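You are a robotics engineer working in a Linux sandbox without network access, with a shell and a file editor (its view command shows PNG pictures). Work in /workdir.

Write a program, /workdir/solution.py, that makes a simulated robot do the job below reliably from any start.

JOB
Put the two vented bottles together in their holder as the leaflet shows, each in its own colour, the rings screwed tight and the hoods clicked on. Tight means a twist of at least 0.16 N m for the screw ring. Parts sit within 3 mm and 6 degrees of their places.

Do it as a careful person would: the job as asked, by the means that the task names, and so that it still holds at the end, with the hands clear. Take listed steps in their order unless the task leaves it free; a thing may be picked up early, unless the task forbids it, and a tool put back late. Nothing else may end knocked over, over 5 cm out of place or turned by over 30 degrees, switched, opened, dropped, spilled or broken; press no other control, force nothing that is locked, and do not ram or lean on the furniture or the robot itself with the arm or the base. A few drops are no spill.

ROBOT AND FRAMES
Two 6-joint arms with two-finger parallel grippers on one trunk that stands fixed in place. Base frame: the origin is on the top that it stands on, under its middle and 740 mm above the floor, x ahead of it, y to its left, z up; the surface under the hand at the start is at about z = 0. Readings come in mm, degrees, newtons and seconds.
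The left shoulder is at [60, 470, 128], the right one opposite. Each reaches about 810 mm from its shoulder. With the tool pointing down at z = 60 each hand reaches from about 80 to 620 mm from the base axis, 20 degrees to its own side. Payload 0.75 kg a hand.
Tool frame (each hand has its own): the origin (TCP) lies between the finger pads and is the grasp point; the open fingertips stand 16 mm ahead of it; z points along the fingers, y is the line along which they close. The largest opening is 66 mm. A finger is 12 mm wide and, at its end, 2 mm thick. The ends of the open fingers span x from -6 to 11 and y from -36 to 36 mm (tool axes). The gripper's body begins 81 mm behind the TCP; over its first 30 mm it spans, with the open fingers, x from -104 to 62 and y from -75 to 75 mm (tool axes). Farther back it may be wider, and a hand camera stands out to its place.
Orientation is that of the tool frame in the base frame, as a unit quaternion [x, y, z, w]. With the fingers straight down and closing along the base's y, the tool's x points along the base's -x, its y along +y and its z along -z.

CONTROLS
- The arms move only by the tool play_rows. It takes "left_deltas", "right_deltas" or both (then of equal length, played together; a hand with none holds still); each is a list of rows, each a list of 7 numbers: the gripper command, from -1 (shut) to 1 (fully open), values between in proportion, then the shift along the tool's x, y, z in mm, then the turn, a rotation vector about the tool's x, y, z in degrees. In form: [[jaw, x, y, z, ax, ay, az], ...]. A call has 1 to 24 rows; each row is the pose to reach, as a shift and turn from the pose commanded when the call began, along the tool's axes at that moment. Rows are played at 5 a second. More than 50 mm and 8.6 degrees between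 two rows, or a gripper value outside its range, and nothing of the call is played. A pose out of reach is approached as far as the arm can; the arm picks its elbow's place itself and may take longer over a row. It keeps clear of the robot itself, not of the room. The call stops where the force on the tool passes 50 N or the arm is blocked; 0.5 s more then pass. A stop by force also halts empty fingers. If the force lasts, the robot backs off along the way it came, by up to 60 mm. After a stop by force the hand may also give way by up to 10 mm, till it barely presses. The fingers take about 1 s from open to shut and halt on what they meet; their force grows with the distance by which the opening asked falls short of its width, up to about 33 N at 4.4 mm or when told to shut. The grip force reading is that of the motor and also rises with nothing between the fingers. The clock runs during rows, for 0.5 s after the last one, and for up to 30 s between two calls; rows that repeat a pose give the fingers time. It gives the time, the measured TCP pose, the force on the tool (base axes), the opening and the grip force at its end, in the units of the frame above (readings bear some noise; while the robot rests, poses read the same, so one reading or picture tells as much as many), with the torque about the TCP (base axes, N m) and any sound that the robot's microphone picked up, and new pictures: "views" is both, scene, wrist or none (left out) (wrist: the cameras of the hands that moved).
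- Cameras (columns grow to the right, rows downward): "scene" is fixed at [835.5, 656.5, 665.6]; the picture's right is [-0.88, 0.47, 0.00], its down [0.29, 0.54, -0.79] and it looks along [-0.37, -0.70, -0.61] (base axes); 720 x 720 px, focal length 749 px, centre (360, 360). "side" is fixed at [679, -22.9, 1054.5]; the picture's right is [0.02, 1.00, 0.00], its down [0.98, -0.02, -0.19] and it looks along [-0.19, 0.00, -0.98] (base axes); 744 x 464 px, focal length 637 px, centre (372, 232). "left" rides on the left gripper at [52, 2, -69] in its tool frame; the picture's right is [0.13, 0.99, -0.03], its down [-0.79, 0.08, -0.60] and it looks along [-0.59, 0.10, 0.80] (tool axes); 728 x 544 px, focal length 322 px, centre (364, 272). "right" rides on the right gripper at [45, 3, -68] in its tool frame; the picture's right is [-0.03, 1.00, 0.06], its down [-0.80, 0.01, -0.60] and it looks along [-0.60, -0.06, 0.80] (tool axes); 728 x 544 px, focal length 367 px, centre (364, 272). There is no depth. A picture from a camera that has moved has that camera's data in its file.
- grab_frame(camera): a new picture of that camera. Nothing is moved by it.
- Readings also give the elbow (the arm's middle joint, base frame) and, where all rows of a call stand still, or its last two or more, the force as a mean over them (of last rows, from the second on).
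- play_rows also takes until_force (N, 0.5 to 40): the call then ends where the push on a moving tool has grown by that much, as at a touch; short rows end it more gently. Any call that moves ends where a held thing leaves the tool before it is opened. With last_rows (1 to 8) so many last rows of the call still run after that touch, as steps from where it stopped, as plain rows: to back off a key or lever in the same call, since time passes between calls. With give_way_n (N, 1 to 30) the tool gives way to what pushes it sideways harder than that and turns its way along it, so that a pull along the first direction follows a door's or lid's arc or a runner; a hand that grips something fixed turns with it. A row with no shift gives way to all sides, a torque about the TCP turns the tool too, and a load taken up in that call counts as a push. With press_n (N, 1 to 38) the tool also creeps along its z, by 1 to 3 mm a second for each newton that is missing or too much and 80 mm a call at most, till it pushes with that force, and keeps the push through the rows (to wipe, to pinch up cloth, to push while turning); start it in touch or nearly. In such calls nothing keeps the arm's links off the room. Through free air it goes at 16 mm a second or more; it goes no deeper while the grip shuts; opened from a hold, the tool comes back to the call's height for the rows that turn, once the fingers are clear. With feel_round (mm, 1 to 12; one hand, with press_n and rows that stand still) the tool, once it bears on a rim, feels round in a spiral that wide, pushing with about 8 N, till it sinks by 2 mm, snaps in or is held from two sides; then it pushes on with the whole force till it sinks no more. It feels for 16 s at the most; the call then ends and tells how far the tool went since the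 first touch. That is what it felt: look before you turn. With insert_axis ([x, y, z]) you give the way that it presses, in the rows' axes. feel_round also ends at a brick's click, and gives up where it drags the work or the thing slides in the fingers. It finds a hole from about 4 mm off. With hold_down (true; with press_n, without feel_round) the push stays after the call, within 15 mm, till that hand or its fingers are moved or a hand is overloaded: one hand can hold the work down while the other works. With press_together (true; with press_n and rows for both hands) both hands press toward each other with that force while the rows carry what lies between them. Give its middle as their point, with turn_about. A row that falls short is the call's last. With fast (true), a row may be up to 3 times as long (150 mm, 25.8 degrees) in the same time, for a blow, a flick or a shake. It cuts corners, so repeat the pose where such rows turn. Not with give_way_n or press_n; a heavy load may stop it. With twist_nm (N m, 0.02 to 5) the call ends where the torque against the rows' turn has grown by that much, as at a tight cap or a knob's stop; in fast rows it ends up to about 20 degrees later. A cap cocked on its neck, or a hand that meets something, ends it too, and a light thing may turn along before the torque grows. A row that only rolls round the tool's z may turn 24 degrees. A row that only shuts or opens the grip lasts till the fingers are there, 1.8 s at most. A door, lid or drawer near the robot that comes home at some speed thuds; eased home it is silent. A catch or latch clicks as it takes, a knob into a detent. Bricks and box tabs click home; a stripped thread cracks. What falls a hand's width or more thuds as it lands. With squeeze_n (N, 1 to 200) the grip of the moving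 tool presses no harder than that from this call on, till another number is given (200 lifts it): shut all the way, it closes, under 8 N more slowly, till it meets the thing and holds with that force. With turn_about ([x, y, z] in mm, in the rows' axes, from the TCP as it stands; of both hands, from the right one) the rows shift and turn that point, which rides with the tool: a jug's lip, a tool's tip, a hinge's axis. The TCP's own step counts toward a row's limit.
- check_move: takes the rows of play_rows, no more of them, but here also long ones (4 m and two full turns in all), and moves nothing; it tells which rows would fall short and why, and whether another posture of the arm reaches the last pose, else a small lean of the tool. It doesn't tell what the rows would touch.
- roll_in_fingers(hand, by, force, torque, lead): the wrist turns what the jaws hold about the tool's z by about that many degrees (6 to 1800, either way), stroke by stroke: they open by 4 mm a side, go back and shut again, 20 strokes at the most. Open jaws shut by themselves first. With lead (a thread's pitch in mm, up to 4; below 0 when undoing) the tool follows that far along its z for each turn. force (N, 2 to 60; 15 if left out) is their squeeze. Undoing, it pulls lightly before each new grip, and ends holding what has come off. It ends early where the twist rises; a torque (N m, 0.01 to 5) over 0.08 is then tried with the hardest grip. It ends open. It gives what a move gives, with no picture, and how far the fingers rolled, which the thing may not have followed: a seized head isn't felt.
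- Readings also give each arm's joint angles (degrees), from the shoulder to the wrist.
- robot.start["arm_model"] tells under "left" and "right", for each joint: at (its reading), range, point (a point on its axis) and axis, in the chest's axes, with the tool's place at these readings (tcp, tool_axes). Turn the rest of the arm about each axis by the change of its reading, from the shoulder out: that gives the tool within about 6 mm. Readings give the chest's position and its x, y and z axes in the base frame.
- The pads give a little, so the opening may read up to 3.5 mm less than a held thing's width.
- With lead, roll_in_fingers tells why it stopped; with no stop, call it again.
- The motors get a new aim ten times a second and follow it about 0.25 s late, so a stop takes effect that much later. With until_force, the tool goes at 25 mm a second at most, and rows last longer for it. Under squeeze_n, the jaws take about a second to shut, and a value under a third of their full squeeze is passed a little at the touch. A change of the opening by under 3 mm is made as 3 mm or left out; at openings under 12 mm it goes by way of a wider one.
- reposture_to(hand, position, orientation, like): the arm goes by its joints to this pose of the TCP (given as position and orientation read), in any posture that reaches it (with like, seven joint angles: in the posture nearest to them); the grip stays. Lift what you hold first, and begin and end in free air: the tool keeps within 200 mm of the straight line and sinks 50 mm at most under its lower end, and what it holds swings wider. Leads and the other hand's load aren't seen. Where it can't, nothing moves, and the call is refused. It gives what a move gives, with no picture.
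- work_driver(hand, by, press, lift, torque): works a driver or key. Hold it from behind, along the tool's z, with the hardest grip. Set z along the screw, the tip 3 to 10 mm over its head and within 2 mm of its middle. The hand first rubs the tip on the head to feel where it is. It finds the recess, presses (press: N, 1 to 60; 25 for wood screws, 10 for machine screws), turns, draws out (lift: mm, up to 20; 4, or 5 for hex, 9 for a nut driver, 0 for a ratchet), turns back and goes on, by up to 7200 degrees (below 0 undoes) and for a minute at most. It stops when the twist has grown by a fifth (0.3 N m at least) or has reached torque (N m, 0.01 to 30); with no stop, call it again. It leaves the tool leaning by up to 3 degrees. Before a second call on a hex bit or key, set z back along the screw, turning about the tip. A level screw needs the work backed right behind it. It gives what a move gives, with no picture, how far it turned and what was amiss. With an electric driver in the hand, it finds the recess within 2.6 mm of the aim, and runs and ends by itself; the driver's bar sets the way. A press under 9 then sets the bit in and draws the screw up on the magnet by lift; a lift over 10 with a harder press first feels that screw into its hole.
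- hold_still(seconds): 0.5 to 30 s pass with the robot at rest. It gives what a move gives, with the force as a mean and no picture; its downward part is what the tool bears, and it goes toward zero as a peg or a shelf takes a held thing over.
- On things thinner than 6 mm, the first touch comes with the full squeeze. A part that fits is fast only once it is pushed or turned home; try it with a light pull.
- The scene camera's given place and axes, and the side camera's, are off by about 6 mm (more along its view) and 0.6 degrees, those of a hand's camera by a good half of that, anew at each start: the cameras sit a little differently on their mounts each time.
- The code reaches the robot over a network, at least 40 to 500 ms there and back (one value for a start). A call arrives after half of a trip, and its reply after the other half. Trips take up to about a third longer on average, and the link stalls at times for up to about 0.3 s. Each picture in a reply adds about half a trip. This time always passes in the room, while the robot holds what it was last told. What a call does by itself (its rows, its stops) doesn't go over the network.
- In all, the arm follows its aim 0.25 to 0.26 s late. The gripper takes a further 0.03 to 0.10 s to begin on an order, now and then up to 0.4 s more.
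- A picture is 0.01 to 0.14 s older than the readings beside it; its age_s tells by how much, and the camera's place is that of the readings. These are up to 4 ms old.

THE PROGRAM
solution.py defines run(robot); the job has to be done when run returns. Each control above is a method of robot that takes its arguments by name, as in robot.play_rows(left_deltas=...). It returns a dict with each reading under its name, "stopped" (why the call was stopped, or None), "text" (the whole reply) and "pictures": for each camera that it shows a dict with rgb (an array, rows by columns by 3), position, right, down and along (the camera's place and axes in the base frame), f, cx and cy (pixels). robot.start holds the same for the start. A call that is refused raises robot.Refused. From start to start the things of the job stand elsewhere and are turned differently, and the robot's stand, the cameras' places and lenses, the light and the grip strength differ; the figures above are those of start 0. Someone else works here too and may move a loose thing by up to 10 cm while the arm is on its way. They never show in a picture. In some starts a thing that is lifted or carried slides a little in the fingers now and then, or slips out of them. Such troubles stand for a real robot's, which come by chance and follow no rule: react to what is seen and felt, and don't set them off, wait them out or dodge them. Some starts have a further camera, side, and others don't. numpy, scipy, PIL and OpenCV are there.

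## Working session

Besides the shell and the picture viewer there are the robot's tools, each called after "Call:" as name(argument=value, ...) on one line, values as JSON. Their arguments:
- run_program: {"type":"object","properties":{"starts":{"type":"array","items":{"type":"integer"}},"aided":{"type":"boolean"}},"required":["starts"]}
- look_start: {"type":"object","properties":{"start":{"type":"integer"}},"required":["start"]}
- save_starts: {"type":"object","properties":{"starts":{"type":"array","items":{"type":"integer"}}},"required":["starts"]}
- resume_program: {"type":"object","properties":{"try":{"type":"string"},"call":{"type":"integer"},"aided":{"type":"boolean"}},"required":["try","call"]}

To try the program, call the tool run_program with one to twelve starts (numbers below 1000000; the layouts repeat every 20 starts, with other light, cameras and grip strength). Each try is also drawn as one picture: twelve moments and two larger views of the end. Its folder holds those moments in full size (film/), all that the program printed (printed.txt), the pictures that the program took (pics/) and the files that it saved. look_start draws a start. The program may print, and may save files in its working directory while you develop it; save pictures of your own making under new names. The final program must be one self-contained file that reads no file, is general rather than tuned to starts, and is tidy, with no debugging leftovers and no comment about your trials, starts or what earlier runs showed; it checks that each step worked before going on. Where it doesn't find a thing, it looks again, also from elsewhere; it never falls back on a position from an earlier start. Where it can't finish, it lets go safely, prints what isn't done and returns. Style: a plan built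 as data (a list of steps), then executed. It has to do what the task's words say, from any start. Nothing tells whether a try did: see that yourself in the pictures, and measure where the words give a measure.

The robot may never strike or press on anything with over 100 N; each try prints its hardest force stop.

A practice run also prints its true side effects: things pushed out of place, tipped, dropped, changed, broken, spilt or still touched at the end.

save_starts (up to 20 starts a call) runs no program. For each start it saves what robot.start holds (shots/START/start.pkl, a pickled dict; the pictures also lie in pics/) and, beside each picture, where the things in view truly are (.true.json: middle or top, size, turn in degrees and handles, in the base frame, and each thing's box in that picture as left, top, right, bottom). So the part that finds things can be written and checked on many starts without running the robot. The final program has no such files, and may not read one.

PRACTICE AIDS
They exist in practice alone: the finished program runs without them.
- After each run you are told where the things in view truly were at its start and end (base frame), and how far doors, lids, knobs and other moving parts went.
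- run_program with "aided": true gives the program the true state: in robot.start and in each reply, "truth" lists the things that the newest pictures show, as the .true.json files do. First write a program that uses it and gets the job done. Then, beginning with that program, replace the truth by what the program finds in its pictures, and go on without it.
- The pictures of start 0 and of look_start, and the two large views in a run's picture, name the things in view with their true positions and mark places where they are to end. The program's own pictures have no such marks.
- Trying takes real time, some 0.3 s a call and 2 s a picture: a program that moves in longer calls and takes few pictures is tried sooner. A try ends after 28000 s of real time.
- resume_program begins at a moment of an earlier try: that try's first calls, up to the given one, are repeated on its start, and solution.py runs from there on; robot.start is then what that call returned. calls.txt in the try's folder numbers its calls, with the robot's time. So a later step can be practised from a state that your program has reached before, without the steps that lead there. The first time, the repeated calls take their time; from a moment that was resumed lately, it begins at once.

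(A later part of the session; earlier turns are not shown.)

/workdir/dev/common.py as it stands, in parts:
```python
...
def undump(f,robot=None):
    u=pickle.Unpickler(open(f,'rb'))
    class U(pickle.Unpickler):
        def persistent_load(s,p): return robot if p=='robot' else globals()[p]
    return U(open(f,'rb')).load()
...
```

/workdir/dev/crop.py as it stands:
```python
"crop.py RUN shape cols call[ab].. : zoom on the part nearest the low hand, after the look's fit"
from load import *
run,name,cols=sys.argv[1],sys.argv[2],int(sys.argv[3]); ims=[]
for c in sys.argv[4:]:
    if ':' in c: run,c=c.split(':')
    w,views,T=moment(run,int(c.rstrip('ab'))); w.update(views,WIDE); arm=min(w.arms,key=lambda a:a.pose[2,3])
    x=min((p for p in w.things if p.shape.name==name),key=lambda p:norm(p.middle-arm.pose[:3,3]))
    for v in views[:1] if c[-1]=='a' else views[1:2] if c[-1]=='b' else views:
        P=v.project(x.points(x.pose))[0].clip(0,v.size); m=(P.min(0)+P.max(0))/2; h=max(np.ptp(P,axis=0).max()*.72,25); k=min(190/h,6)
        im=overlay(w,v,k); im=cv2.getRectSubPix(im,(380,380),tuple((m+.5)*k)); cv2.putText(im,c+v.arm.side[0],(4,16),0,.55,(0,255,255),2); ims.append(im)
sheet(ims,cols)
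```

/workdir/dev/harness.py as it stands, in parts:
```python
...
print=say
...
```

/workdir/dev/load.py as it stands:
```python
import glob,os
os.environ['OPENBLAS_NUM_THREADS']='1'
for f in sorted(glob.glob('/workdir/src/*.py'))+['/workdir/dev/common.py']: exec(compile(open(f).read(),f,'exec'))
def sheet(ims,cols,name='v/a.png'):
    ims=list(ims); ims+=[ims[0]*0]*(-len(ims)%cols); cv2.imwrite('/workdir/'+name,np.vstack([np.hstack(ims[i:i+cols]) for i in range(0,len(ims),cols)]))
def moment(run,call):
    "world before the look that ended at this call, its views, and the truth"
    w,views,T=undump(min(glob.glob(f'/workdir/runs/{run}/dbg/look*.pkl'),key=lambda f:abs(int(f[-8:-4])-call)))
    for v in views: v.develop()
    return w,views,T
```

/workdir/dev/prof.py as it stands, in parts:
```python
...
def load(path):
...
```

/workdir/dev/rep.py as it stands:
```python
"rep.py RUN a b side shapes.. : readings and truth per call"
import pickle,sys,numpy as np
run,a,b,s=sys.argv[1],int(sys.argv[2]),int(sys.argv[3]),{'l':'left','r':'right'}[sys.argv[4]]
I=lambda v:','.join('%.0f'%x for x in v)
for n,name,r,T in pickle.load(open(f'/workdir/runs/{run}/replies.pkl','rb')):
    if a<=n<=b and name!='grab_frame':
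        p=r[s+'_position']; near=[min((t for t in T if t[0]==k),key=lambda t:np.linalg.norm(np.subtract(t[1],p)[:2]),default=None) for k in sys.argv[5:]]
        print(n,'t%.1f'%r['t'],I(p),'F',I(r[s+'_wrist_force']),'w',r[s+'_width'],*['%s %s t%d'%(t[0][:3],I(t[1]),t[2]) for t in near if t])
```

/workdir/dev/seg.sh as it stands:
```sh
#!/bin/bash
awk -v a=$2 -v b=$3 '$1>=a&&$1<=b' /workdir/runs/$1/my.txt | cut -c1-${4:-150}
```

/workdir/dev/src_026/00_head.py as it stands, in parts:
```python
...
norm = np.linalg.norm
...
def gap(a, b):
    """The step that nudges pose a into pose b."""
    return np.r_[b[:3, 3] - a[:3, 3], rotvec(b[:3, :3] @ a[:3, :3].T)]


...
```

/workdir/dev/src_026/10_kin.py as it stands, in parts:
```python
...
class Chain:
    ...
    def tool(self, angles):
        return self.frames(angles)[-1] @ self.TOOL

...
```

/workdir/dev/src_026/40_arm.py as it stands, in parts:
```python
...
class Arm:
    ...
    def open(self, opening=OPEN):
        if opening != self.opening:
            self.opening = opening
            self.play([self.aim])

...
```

```bash
cd /workdir && dev/seg.sh 026_start73 178 222 170; python3 dev/rep.py 026_start73 185 191 l vent; python3 dev/rep.py 026_start73 200 206 l vent; cd dev;  python3 crop.py 026_start73 vent 4 181 183 197 199
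```

```text
180   look l hoo 0.8/0.73 [4.5,-5.2,1.4 t0/0] ven 0.7/0.82 [5.4,-4.9,1.6 t83/82] tra 0.3/0.26 [2.9,-3.6,3.0 t0/0]
182   look l hoo 0.7/0.63 [1.9,-5.4,2.2 t1/1] ven 0.7/0.88 [4.1,-4.7,1.5 t83/82] tra 0.3/0.90 [3.3,-3.8,2.8 t0/0]
188   settle 4 4.4,-14.4,25.6 -> 5.9,-15.5,24.8,-1.3,-1.4
189   shut l 0.0 lean 16 [-21 -28  35  17  83   7]
189 Trouble: the fingers missed the blue vent
193 == fit the left vent t=394 wall=912
196   look l LOST hoo 0.7/0.00 [-13.9,-26.5,1.1 t1/0] ven 0.7/0.89 [2.8,-5.6,1.5 t83/82] tra 0.3/0.76 [1.4,-5.8,2.8 t0/0]
198   look l ven 0.8/0.87 [3.0,-5.3,1.5 t83/82] tra 0.3/0.56 [1.5,-5.9,2.7 t0/0]
204   settle 4 -0.3,6.6,4.4 -> 3.4,4.4,4.0,0.2,-0.5
205   shut l 39.3 lean 17 [-20 -30  41  18  78   9]
205 Trouble: the fingers missed the blue vent
208 == fit the left vent t=416 wall=957
211   look l ven 0.7/0.76 [4.0,-4.9,2.5 t83/81] tra 0.3/0.75 [3.5,-3.9,2.7 t0/0]
213   look l ven 0.7/0.87 [4.0,-5.1,2.5 t83/81] tra 0.2/0.56 [3.5,-3.8,2.7 t0/0]
219   settle 4 -2.0,-2.0,-5.0 -> 0.3,-0.9,-0.7,-0.3,-0.6
220   shut l 22.5 lean 19 [-20 -30  42  20  78   4]
222   look l ven 0.6/0.55 [3.6,-6.1,0.6 t84/81]
185 t378.7 613,317,54 F -8,-2,21 w 33.0 ven 576,360,14 t82
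186 t381.2 613,317,54 F -4,-2,24 w 33.0 ven 576,360,14 t82
187 t383.6 614,316,54 F -8,-3,22 w 33.2 ven 576,360,14 t82
188 t386.1 614,316,53 F 7,-9,28 w 33.2 ven 576,360,14 t82
189 t388.4 610,317,48 F -6,-3,22 w 0.0 ven 577,361,14 t82
190 t389.4 610,317,49 F -0,-2,8 w 0.0 ven 578,361,14 t82
191 t390.7 614,324,52 F 3,-2,10 w 17.5 ven 577,361,14 t82
200 t404.5 609,340,34 F 6,-1,5 w 39.3 ven 581,365,13 t80
201 t406.0 611,338,34 F -4,2,15 w 39.3 ven 582,364,16 t86
202 t407.3 612,337,33 F -7,3,15 w 39.3 ven 583,362,18 t89
203 t408.5 613,338,33 F -6,2,14 w 39.3 ven 584,362,18 t89
204 t409.8 613,337,33 F 5,-1,16 w 39.3 ven 583,362,18 t89
205 t410.6 613,337,33 F 6,-0,17 w 39.3 ven 583,362,18 t89
206 t411.7 610,338,22 F -5,5,8 w 56.6 ven 578,364,13 t81
```

View /workdir/v/a.png

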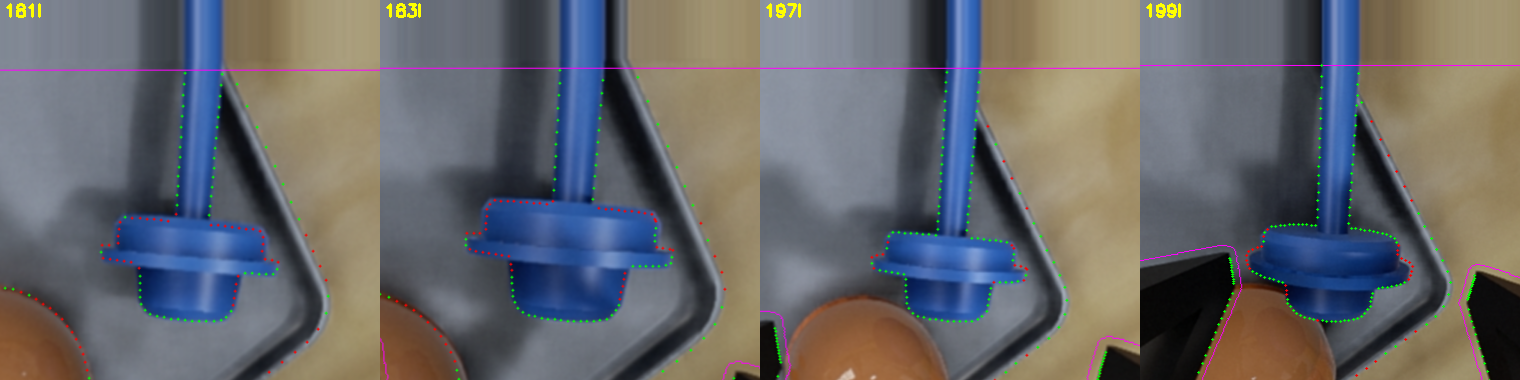

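```bash
cd /workdir && dev/seg.sh 026_start70 96 116 170; python3 dev/rep.py 026_start70 108 113 r leaflet bottle; python3 dev/rep.py 026_start73 612 620 l holder tray;  python3 dev/rep.py 026_start73 615 618 r holder; cd dev; cat > /tmp/p1.py <<'E'
from load import *
M=[]
for d in sorted(glob.glob('/workdir/runs/02[56]_start*')):
    job=undump(sorted(glob.glob(d+'/dbg/job*.pkl'))[1]); A={a.side:a for a in job.world.arms}
    for n,side,free,q0,path,aim,q,trim,held in pickle.load(open(d+'/plays.pkl','rb')):
        if free: M.append((norm(gap(A[side].chain.tool(path[-1]),A[side].chain.tool(q))[:3]),d[-11:],n,held))
M.sort(reverse=True); print(len(M),[('%.1f'%m[0],*m[1:]) for m in M[:22]])
E
cp /tmp/p1.py p1.py; python3 p1.py
```

```text
97   look l bot 2.0/0.95 [-5.1,0.8,1.2 t0/0] hol 1.1/0.93 [-5.3,1.2,3.7 t0/0] tea 2.0/0.94 [-5.2,-0.0,2.5 t0/0]
97   fits teal bottle -1.1,-1.2,-0.8 t0.3 2.0/0.95
97 == fit the left bottle t=265 wall=719
101   look r bot 1.0/1.00 [-5.0,-0.5,2.0 t0/0] ven 0.5/0.86 [-4.9,-0.7,1.9 t0/0] hoo 0.5/0.89 [-6.0,0.1,1.9 t0/0]
103   look r bot 1.0/1.00 [-5.0,-0.5,1.9 t0/0] ven 0.3/0.93 [-4.9,-0.7,1.8 t0/0] hoo 0.2/0.74 [-6.0,0.1,1.8 t0/0]
106   settle 2 0.9,0.1,0.6 -> 0.2,0.3,0.4,-0.2,-0.1
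107   shut r 50.1 lean 19 [  4 -66  96  21  51 -72]
109   look r bot 0.8/0.98 [-3.7,0.6,0.8 t0/0] tra 0.4/0.95 [-5.2,-0.5,2.2 t0/0]
111    # play_rows ['the right forearm leant on something, up to 5 N'] None
114   look r bot 1.6/0.73 [-5.6,-0.8,0.3 t1/1] hol 1.1/0.98 [-5.1,-0.2,3.4 t0/0] tea 1.0/0.96 [-5.4,0.8,2.2 t0/0]
108 t292.5 478,-383,92 F 0,-1,-4 w 50.1 lea 216,17,126 t0 bot 478,-382,64 t0
110 t299.1 508,-243,252 F -8,-4,-3 w 50.1 lea 216,17,126 t0 bot 509,-245,225 t1
111 t304.3 390,54,118 F 8,12,2 w 50.1 lea 215,20,126 t0 bot 393,51,91 t1
112 t305.7 391,55,120 F -2,-6,-2 w 50.1 lea 215,20,126 t0 bot 394,52,93 t1
612 t1019.4 401,330,251 F 5,-3,2 w 65.9 hol 389,1,10 t0 tra 549,228,18 t0
613 t1020.4 401,330,251 F 5,-2,2 w 65.9 hol 389,1,10 t0 tra 549,228,18 t0
614 t1021.5 401,330,251 F 5,-2,2 w 65.9 hol 389,1,10 t0 tra 549,228,18 t0
615 t1022.6 401,330,251 F 6,-3,2 w 65.9 hol 389,1,10 t0 tra 549,228,18 t0
616 t1023.6 401,330,251 F 6,-2,2 w 65.9 hol 388,1,10 t0 tra 549,228,18 t0
617 t1027.5 401,330,251 F 6,-3,2 w 65.9 hol 439,-36,10 t0 tra 568,222,18 t0
618 t1028.4 401,330,251 F 6,-3,3 w 65.9 hol 439,-36,10 t0 tra 568,222,18 t0
619 t1029.4 401,330,251 F 6,-3,2 w 65.9 hol 439,-36,10 t0 tra 568,222,18 t0
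620 t1032.1 401,330,251 F 5,-3,1 w 65.9 hol 439,-36,10 t0 tra 568,222,18 t0
615 t1022.6 400,-64,38 F -1,-1,0 w 65.7 hol 389,1,10 t0
616 t1023.6 400,-64,38 F -2,-3,1 w 61.7 hol 388,1,10 t0
617 t1027.5 449,-102,38 F -10,-1,2 w 61.5 hol 439,-36,10 t0
618 t1028.4 449,-102,38 F -2,1,-1 w 61.5 hol 439,-36,10 t0
4721 [('29.6', '026_start73', 185, 'None'), ('29.4', '026_start73', 184, 'None'), ('29.4', '026_start73', 187, 'None'), ('29.4', '026_start73', 188, 'None'), ('29.3', '026_start73', 186, 'None'), ('22.4', '026_start73', 197, 'None'), ('18.8', '025_start65', 771, 'orange hood'), ('16.8', '026_start73', 212, 'None'), ('16.6', '025_start65', 779, 'None'), ('13.7', '025_start65', 730, 'orange hood'), ('12.7', '025_start65', 754, 'orange hood'), ('12.6', '025_start65', 746, 'orange hood'), ('12.4', '025_start65', 785, 'None'), ('12.3', '026_start73', 195, 'None'), ('11.3', '025_start65', 788, 'None'), ('11.2', '025_start65', 775, 'None'), ('11.1', '025_start65', 747, 'orange hood'), ('10.4', '026_start73', 278, 'None'), ('10.3', '025_start65', 790, 'None'), ('10.2', '026_start73', 181, 'None'), ('10.1', '025_start65', 835, 'orange hood'), ('10.1', '025_start65', 733, 'orange hood')]
```

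```bash
cd /workdir && cat build.sh && wc -l src/* && diff -rq src dev/src_026
```

```text
#!/bin/bash
cd /workdir
if [ -z "$1" ]; then cat src/*.py > solution.py; else cat src/*.py dev/common.py dev/harness.py dev/$1.py > solution.py; fi
if [ -n "$2" ]; then echo "RESUME=('$2',$3)" >> solution.py; fi
python3 -m py_compile solution.py
  120 src/00_head.py
   59 src/10_kin.py
  105 src/20_shapes.py
  144 src/30_belief.py
  238 src/40_arm.py
  255 src/50_view.py
  345 src/60_world.py
  116 src/70_planner.py
  470 src/80_job.py
   62 src/90_plan.py
 1914 total
```

```bash
cd /workdir && cat src/00_head* src/40_arm*
```

```text
"""Puts two vented bottles together in their holder.

The hands' cameras are matched against the outlines of the known shapes. That gives the places of
the things and, at the same time, the errors of the arms. Lengths are in mm and angles in degrees.
Poses are 4 x 4 matrices in the base frame, or stacks of them.
"""
import copy
import itertools
from dataclasses import dataclass
from functools import partial
from typing import Callable

import cv2
import numpy as np
from scipy.spatial import cKDTree
from scipy.spatial.transform import Rotation


class Trouble(Exception):
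    """A step did not work out."""


# ---------------------------------------------------------------- geometry

X, Y, Z = np.eye(3)
norm = np.linalg.norm


def unit(v):
    return v / np.maximum(norm(v, axis=-1, keepdims=True), 1e-9)


def ramp(value, zero, one):
    return np.clip((value - zero) / (one - zero), 0, 1)


def pose(rotation=np.eye(3), position=(0, 0, 0)):
    m = np.zeros(np.broadcast_shapes(np.shape(rotation)[:-2], np.shape(position)[:-1]) + (4, 4))
    m[..., :3, :3], m[..., :3, 3], m[..., 3, 3] = rotation, position, 1
    return m


def shift(v):
    return pose(position=v)


def rot(vector):
    """The rotation matrix of a rotation vector."""
    rotation = Rotation.from_rotvec(np.radians(vector).reshape(-1, 3))
    return rotation.as_matrix().reshape(np.shape(vector) + (3,))


def rotvec(m):
    return np.degrees(Rotation.from_matrix(m[..., :3, :3]).as_rotvec())


def spin(axis, degrees):
    return pose(rot(np.multiply.outer(degrees, axis)))


def inv(m):
    back = m[..., :3, :3].swapaxes(-1, -2)
    return pose(back, -(back @ m[..., :3, 3:])[..., 0])


def apply(m, points):
    offset = m[..., :3, 3] if np.ndim(points) == 1 else m[..., None, :3, 3]
    return points @ m[..., :3, :3].swapaxes(-1, -2) + offset


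def tilt(m):
    """The angle between a pose's z and straight up."""
    return np.degrees(np.arccos(np.clip(m[..., 2, 2], -1, 1)))


def bearing(v):
    return np.degrees(np.arctan2(v[..., 1], v[..., 0]))


def levelled(m):
    """The nearest pose whose z points straight up."""
    return pose(rot(unit(np.cross(m[:3, 2], Z)) * tilt(m)) @ m[:3, :3], m[:3, 3])


def nudged(m, step):
    """A pose shifted by the first half of a step and turned about its origin by the second."""
    return pose(rot(step[..., 3:]) @ m[:3, :3], m[:3, 3] + step[..., :3])


def gap(a, b):
    """The step that nudges pose a into pose b."""
    return np.r_[b[:3, 3] - a[:3, 3], rotvec(b[:3, :3] @ a[:3, :3].T)]


def squared_up(axes, position):
    """The pose that has these rounded axes."""
    u, _, v = np.linalg.svd(np.transpose(axes))
    return pose(u @ v, position)


def hinges(axes, pivots):
    """As columns, the twists of one degree about each axis."""
    return np.radians(np.c_[np.cross(pivots, axes), axes]).T


def nudge_twists(frame, pivot):
    """As columns, the twists of a nudge in a frame's axes."""
    axes = frame[:3, :3].T
    return np.c_[np.c_[axes, np.zeros((3, 3))].T, hinges(axes, pivot)]


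def grid(*ranges):
    return np.stack(np.meshgrid(*ranges, indexing="ij"), -1).reshape(-1, len(ranges)).astype(float)


def eased(rows):
    """Shares of a way that would take so many rows at full pace, with a gentle start and end."""
    return (1 - np.cos(np.linspace(0, np.pi, int(rows * np.pi / 2) + 2)[1:, None])) / 2


# ---------------------------------------------------------------- arms

DOWN = spin(Y, 180)
ROLL = np.eye(6)[5]


def pointing(position, toward, lean=0.0, roll=0.0):
    """A tool pose with the fingers leaning from straight down toward a heading."""
    return shift(position) @ spin(Z, toward) @ spin(Y, -lean) @ DOWN @ spin(Z, roll)


def smooth(path):
    """Whether no joint leaps between the postures of a path."""
    return abs(np.diff(path, axis=0)).max() < 25


def camera_pose(picture):
    return squared_up([picture["right"], picture["down"], picture["along"]], picture["position"])


class Arm:
    """One arm. It speaks of true poses, and makes up for its joints' offsets, sag and friction."""

    # Spread of the lasting errors: joint offsets, the pose of the foot, the pose of the camera.
    SPREAD = (1.2, 1, 1, 3, 2.5, 3, 4, 4, 4, 0.3, 0.3, 0.3, 4, 4, 4, 0.3, 0.3, 0.3)
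    WOBBLE = (0.03, 0.05, 0.06, 0.1, 0.1, 0.1)  # what the joint offsets change by with posture
    SLOP = np.array([0.06, 0.2, 0.3, 0.1, 0.15, 0.2])  # how far off its goal a moved joint comes to rest
    STIFFNESS = np.radians([43, 265, 227, 78, 37, 10.4])  # N m for each degree

    def __init__(self, robot, side, belief):
        self.robot, self.side, self.belief = robot, side, belief
        self.sign = 1 if side == "left" else -1
        self.chain = Chain(robot.start["arm_model"][side], np.array(robot.start["chest position"]))
        self.low = np.maximum(self.chain.low + 4, [-150, -150, 13, -170, 10, -180])
        self.high = np.minimum(self.chain.high - 4, [150, 25, 155, 170, 125, 180])
        self.block = belief.add(self.SPREAD)
        self.wobbles = itertools.cycle([belief.add(self.WOBBLE) for _ in range(10)])
        self.wobble = next(self.wobbles)
        self.trim, self.white = np.zeros((2, 6)), np.ones(3, np.float32)
        self.opening, self.grasped, self.held, self.heard = OPEN, 0, None, ""
        self.note(robot.start)
        self.mount = inv(self.chain.tool(self.angles)) @ camera_pose(robot.start["pictures"][side])
        self.aim, self.aim_known = self.angles - self.band(self.angles).mean(0), False

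    def note(self, reply):
        self.reply = reply
        self.heard += str(reply.get("heard", ""))
        read = pose(Rotation.from_quat(self.reading("orientation")).as_matrix(), self.reading("position"))
        told, solved = self.chain.from_reading(self.reading("joint angles")), self.chain.solve(read)
        self.angles = solved if abs(solved - told).max() < 1.5 else told

    def reading(self, name):
        return self.reply[f"{self.side}_{name}"]

    def photograph(self):
        picture = self.robot.grab_frame(camera=self.side)["pictures"][self.side]
        self.angles = self.chain.solve(camera_pose(picture) @ inv(self.mount))
        self.wobble = next(self.wobbles)
        self.belief.restart(self.wobble, self.WOBBLE)
        return picture

    @property
    def offsets(self):
        return self.belief.value[self.block[:6]] + self.belief.value[self.wobble]

    @property
    def foot(self):
        shoulder = shift(self.chain.shoulder)
        return nudged(shoulder, self.belief.value[self.block[6:12]]) @ inv(shoulder)

    def tool_at(self, angles):
        return self.foot @ self.chain.tool(angles + self.offsets)

    @property
    def pose(self):
        return self.tool_at(self.angles)

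    @property
    def camera(self):
        return self.pose @ nudged(self.mount, self.belief.value[self.block[12:]])

    def twists(self):
        """How each unknown moves the tool."""
        twists, foot = np.zeros((6, len(self.belief.value))), self.foot
        axes, pivots = self.chain.joints(self.angles + self.offsets)
        twists[:, self.block[:6]] = twists[:, self.wobble] = hinges(axes @ foot[:3, :3].T, apply(foot, pivots))
        twists[:, self.block[6:12]] = nudge_twists(np.eye(4), apply(foot, self.chain.shoulder))
        return twists

    def camera_twists(self):
        twists = self.twists()
        twists[:, self.block[12:]] = nudge_twists(self.pose, self.camera[:3, 3])
        return twists

    def angles_for(self, tool):
        return self.chain.solve(inv(self.foot) @ tool) - self.offsets

    def nearest(self, tool):
        """The posture that comes nearest to a tool pose."""
        return np.clip(self.angles_for(tool), self.chain.low + 5, self.chain.high - 5)

    def rise(self, angles, height):
        """A path straight up from a posture, as nearly as the arm can."""
        return np.r_[[angles], self.nearest(shift(Z * height * eased(height / 30)) @ self.tool_at(angles))]

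    def body(self, angles, opening):
        """Centres and radii of balls that cover the fingers, the hand and the links."""
        cuts = np.array([TIP, 11, 5, -2, -10, -20, -30, -42, -50, -58, -70, -81])
        fingers = np.reshape([finger_cuts(opening, sign, cuts) for sign in (-1, 1)], (-1, 3))
        frames = [self.foot @ frame for frame in self.chain.frames(angles + self.offsets)]
        link = np.outer(np.arange(0, -240, -30), X)
        centres = [apply(frames[5] @ Chain.TOOL, np.r_[fingers, PALM[:, :3]]),
                   apply(frames[2], link - X * 30), apply(frames[1], link)]
        return np.concatenate(centres, -2), np.r_[np.zeros(len(fingers)), PALM[:, 3], np.full(2 * len(link), 36)]

    def band(self, angles):
        """Where the joints come to rest against their aim, after rising (row 0) or falling (row 1)."""
        upper, fore = np.cos(np.radians([angles[1], angles[1] + angles[2]]))
        load = upper + fore
        return self.trim + [[-0.3, 0.54 * load - 0.4, 0.3 * fore, -0.2, -0.1, -0.2],
                            [0.3, 1.3 * load - 0.15, 1.15 * fore, 0.2, 0.3, 0.2]]

    def jump(self, angles):
        """Lets the robot find its own way to a posture, which also tells what the motors aim at."""
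        aim = angles - self.band(angles).mean(0)
        target = self.chain.tool(aim)
        self.note(self.robot.reposture_to(
            hand=self.side, position=target[:3, 3].tolist(), like=self.chain.to_reading(aim),
            orientation=Rotation.from_matrix(target[:3, :3]).as_quat().tolist()))
        self.aim, self.aim_known = aim, True
        self.check()

    def play(self, aims, **options):
        """Plays one row for each set of joint aims."""
        for chunk in np.array_split(aims, -(-len(aims) // 24)):
            steps = inv(self.chain.tool(self.aim)) @ self.chain.tool(chunk)
            rows = np.c_[np.full(len(chunk), 2 * self.opening / OPEN - 1), steps[:, :3, 3], rotvec(steps)]
            self.note(self.robot.play_rows(**{f"{self.side}_deltas": rows.tolist()}, **options))
            self.aim = chunk[-1]
            self.check()

    def check(self):
        if self.reply["stopped"] or "out of reach" in self.reply["text"]:
            self.aim, self.aim_known = self.angles - self.band(self.angles).mean(0), False
            raise Trouble(f"the {self.side} arm stopped: {self.reply['stopped'] or 'out of reach'}")

    def follow(self, path, free=True):
        """Brings the joints along a path, aiming past each posture by what friction holds back.

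        In free air, what is left over at the end teaches how much that is.
        """
        start = reached = self.angles
        way, aims = np.zeros(6, int), []
        for angles in path:
            moving = abs(angles - reached) > self.SLOP / 3
            way = np.where(moving, angles < reached, way)
            reached, band = np.where(moving, angles, reached), self.band(angles)
            aims.append(reached - np.where(reached != start, band[way, range(6)], band.mean(0)))
        self.play(aims + aims[-1:])
        if free:
            strayed = (reached == start) & (abs(self.angles - start) > 0.25)
            way = np.where(strayed, self.angles < start, way)
            miss = np.clip(self.angles - self.aim - band[way, range(6)], -0.6, 0.6) * (strayed | (reached != start))
            self.trim = np.clip(self.trim + miss * np.where(way == [[0], [1]], 0.4, 0.15), -1.5, 1.5)

    def route(self, start, goal):
        """A path that eases from one posture to another, at a pace that rows allow."""
        tools = self.chain.tool(np.linspace(start, goal, 21))
        steps = inv(tools[:-1]) @ tools[1:]
        rows = 20 * max(norm(steps[:, :3, 3], axis=1).max() / 32, norm(rotvec(steps), axis=1).max() / 6.5)
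        return start + (goal - start) * eased(rows)

    def move(self, target, pace=20.0, free=True):
        """Goes straight to a pose, by at most so many mm a row."""
        way = gap(self.pose, target)
        path = self.nearest(nudged(self.pose, way * eased(max(norm(way[:3]) / pace, norm(way[3:]) / 5))))
        if norm(gap(self.tool_at(path[-1]), target)) > 3 or not smooth([self.angles, *path]):
            raise Trouble(f"the {self.side} arm does not reach")
        self.follow(path, free)

    def inch(self, target, point, free=True):
        """Goes a short way toward a pose, by only those joints that get a point there most surely.

        Tells whether moving was worth it at all.
        """
        weights, choices = (1, 1, 0.4, 0.5, 0.5, 0.2), grid(*[(0, 1)] * 6)
        axes, pivots = self.chain.joints(self.angles)
        levers = apply(self.chain.tool(self.angles), point) - pivots
        effects = np.c_[np.radians(np.cross(axes, levers)), axes] * weights
        miss = gap(self.pose @ shift(point), target @ shift(point))
        steps = (miss * weights) @ np.linalg.pinv(effects * choices[..., None])
        cost = (np.square(steps @ effects - miss * weights).sum(1) + 0.03 * np.square(steps).sum(1)
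                + choices @ np.square(self.SLOP * norm(effects, axis=1)) + 0.25 * choices.any(1))
        if cost.argmin():
            self.follow(self.angles + steps[cost.argmin()] * eased(norm(miss) / 6), free)
        return cost.argmin() > 0

    def settle(self, target, point):
        """Corrects the pose in free air until the readings agree with a target."""
        for _ in range(4):
            if not self.inch(target, point):
                break

    def push(self, at, force):
        """Pushes down with a force, held up over a pose by what the tool bears on."""
        angles = self.angles_for(shift(Z * (self.pose[2, 3] - at[2, 3])) @ at)
        axes, pivots = self.chain.joints(angles)
        torques = (np.cross(self.chain.tool(angles)[:3, 3] - pivots, -Z * force) * axes).sum(1) / 1000
        aim = np.where(ROLL, self.angles, angles + torques / self.STIFFNESS) - self.band(angles).mean(0)
        self.play([*np.linspace(self.aim, aim, 5)[1:], aim])

    def relax(self):
        """Stops pushing against anything."""
        low, high = self.angles - self.band(self.angles)[::-1]
        if abs(self.aim - np.clip(self.aim, low, high)).max() > 0.5:
            self.play(self.route(self.aim, (low + high) / 2))

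    def roll(self, degrees):
        """Turns the last joint alone. Tells the torque against turning onward that is read afterwards."""
        self.play(np.linspace(self.aim, self.aim + ROLL * degrees, int(abs(degrees) / 18) + 2)[1:])
        return -self.chain.tool(self.angles)[:3, 2] @ self.reading("ft_torque")

    def open(self, opening=OPEN):
        if opening != self.opening:
            self.opening = opening
            self.play([self.aim])

    def shut(self, squeeze):
        self.opening = 0
        self.play([self.aim], squeeze_n=squeeze)
        self.grasped = self.reading("width")
        return self.grasped

    def lost_hold(self):
        self.play([self.aim] * 3)
        return self.reading("width") < 0.6 * self.grasped
```

```bash
cd /workdir && cat src/70_planner* src/90_plan*
```

```text
# ---------------------------------------------------------------- moving about

STANDOFF = 65.0  # how far back along the fingers an approach begins
# Where the left hand looks round from: x, y, z, heading, lean and roll. The right one mirrors them.
LOOKOUTS = ((350, 310, 290, 0, -10, 0), (400, 290, 260, 0, 0, 40), (440, 200, 260, 0, 0, 85),
            (520, 170, 250, -33, 25, 102), (600, 300, 250, -17, 35, 148), (500, 400, 220, 90, 15, 205),
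            (400, 330, 250, 0, 0, 85))


def lookout(arm, index):
    x, y, z, toward, lean, roll = LOOKOUTS[index]
    return arm.chain.solve(pointing((x, y * arm.sign, z), toward * arm.sign, lean, roll * arm.sign))


def approach(tools, grip):
    """The tool poses and openings on the way to a grip."""
    return [(tools @ shift(-Z * back), grip.opening) for back in (0, STANDOFF / 2, STANDOFF)]


def cheapest(costs, what):
    if not np.isfinite(np.min(costs)):
        raise Trouble(f"no posture to {what}")
    return np.unravel_index(np.argmin(costs), np.shape(costs))


class Planner:
    """Chooses postures and ways that keep the arms clear of everything that is known."""

    DRIFT = (0.03, 0.03, 0.04, 0.08, 0.08, 0.08, 0.3, 0.3, 0.3)  # what a journey adds to an arm's errors

    def __init__(self, world):
        self.world = world

    def clearances(self, arm, angles, opening, ignore=()):
        """For each obstacle and each posture, how near the arm and its load come."""
        world, other = self.world, self.world.other(arm)
        centres, radii = arm.body(angles, opening)
        if arm.held and arm.held not in ignore:
            load = arm.held.points(arm.tool_at(angles) @ arm.held.local)[:, ::5]
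            centres, radii = np.concatenate([centres, load], 1), np.pad(radii, (0, load.shape[1]))
        ground = np.where(radii > 0, 1, 3)  # the fingers may come nearer to what things stand on
        rooms = [(centres[..., 2] - world.table.height - radii) * ground]
        rooms += [(thing.distance(centres) - radii) * (ground if thing.shape in (TRAY, HOLDER) else 1)
                  for thing in world.things if thing.known and thing not in (arm.held, *ignore)]
        if other not in ignore:
            balls, sizes = other.body(other.angles, OPEN)
            apart, nearest = cKDTree(balls).query(centres)
            rooms.append(apart - sizes[nearest] - radii - 15)
        return np.min(rooms, -1)

    def awkwardness(self, arm, stops, ignore=()):
        """How awkward it is to pass some (tool poses, opening) in turn; infinite where it can't be done."""
        angles = np.array([arm.angles_for(tools) for tools, _ in stops])
        play = np.minimum(angles - arm.low, arm.high - angles).min(0)
        able = (play.min(-1) > 0.1) & (np.ptp(angles, axis=0).max(-1) < 50)
        cost = np.full(able.shape, np.inf)
        if able.any():
            angles = angles[:, able]
            room = np.min([self.clearances(arm, a, stop[1], ignore) for a, stop in zip(angles, stops)], 0)
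            cost[able] = (np.where(room > 2, 150 / room.clip(2, 30) - 5, np.inf).sum(0)
                          + (100 / play[able] + 100 * ramp(play[able], 10, 4)).sum(1)
                          + 0.3 * (180 - tilt(stops[0][0][able])) + 0.02 * abs(angles[0, :, 3::2]).sum(1))
        return cost

    def handling(self, arm, tools, grip, lift, ignore):
        """How awkward it is to take or leave something at these tool poses."""
        width = grip.width * self.world.scale
        closing = [(tools, opening) for opening in np.arange(width, grip.opening - 4, 8)]
        return self.awkwardness(arm, [*approach(tools, grip), *closing, (shift(Z * lift) @ tools, width)], ignore)

    def sliding(self, arm, grasps, grip, goal):
        """How awkward it is to slide the holder to a pose, with the tool at these poses on it."""
        world = self.world
        ignore, load = [*world.arms, world.holder], [part for part in world.parts if part.parent is not world.table]
        return (self.awkwardness(arm, approach(world.holder.pose @ grasps, grip), ignore)
                + self.awkwardness(arm, approach(goal @ grasps, grip), ignore + load))

    def travel(self, arm, goal):
        """Goes to a posture: straight up as little as it takes, across by the joints and straight down."""
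        ways = []
        for heights in sorted(itertools.product((0, 50, 110, 180), repeat=2), key=sum):
            up, down = (arm.rise(angles, height) for angles, height in zip((arm.angles, goal), heights))
            path = np.r_[up, arm.route(up[-1], down[-1]), down[-2::-1]]
            room = self.clearances(arm, path, arm.reading("width")).min(0)
            gone = np.r_[0, np.cumsum(norm(np.diff(arm.tool_at(path)[:, :3, 3], axis=0), axis=1))]
            need = np.minimum(room[0] + 0.15 * (gone - 30).clip(0), room[-1] + 0.15 * (gone[-1] - gone - 30).clip(0))
            if room.min() > min(room[0], room[-1], 6) - 2 and smooth(path):
                ways.append(((np.minimum(need, 25) - room).max(), path[1:]))
                if ways[-1][0] < 2:
                    break
        if not ways:
            raise Trouble(f"no clear way for the {arm.side} arm")
        arm.follow(min(ways, key=lambda way: way[0])[1])
        self.world.belief.loosen(arm.block[:9], self.DRIFT)

    def park(self, arm):
        """Takes an arm to where it is out of the way and sees the holder."""
        if abs(arm.angles - lookout(arm, -1)).max() > 3:
            self.travel(arm, lookout(arm, -1))
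        if not arm.aim_known:
            arm.jump(lookout(arm, -1))

    def circle(self, arm, point, rolls=(-110, 0, 110)):
        """Looks down at a point from several sides. Returns the views."""
        self.park(self.world.other(arm))
        aside, lean, roll = grid((-40, 0, 40), (0, 15, 30, 45, 60), np.arange(-160, 161, 20)).T
        tools = pointing(point, bearing(point - arm.chain.shoulder) + aside, lean, roll + aside) @ shift((30, 0, -230))
        cost, views = self.awkwardness(arm, [(tools, OPEN)]), []
        for wanted in rolls if np.isfinite(cost.min()) else ():
            self.travel(arm, arm.angles_for(tools[np.argmin(cost + 0.3 * abs(roll - wanted))]))
            if not arm.held:
                arm.open()
            views += self.world.look(arm)
        return views


# ---------------------------------------------------------------- the plan

@dataclass
class Step:
    """What is to be done, how it is done, and how to tell that it is."""

    text: str
    act: Callable
    done: Callable
    tries: int = 8


def plan(job):
    """The steps, in the leaflet's order."""

    def seated(side, shape):
        return job.stacks[side].has(shape)

    def tight(side):
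        return job.stacks[side].tight

    def clicked(side):
        return job.stacks[side].clicked

    steps = [Step("find the parts and read the leaflet", job.survey, lambda: job.stacks, tries=2),
             Step("bring the holder within reach", partial(job.slide, homeward=False), job.within_reach)]
    for shape, side in itertools.product(SEATS, ("right", "left")):
        steps.append(Step(f"fit the {side} {shape.name}", partial(job.fit, side, shape), partial(seated, side, shape)))
        if shape is RING:
            steps.append(Step(f"screw the {side} ring tight", partial(job.tighten, side), partial(tight, side)))
        if shape is HOOD:
            steps.append(Step(f"click the {side} hood on", partial(job.click, side), partial(clicked, side)))
    return steps + [Step("slide the holder back", partial(job.slide, homeward=True), job.at_home),
                    Step("check the bottles with the hands clear", job.inspect, lambda: job.inspected)]


def attempt(robot, act):
    """Does something, and tells whether that went without trouble."""
    try:
        act()
    except (Trouble, robot.Refused) as trouble:
        print("Trouble:", trouble)
        return False
    return True


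def execute(robot, job, steps):
    """Always goes on with the first step that isn't done, as long as it has tries left."""
    while (step := next((step for step in steps if not step.done()), None)) and step.tries:
        step.tries -= 1
        if not attempt(robot, step.act):
            any(attempt(robot, job.recover) for _ in range(3))
    if step:
        attempt(robot, job.withdraw)
        print("Not done:", "; ".join(step.text for step in steps if not (job.stacks and step.done())))
    else:
        print("Both bottles are put together in the holder.")


def run(robot):
    job = Job(robot)
    execute(robot, job, plan(job))
```

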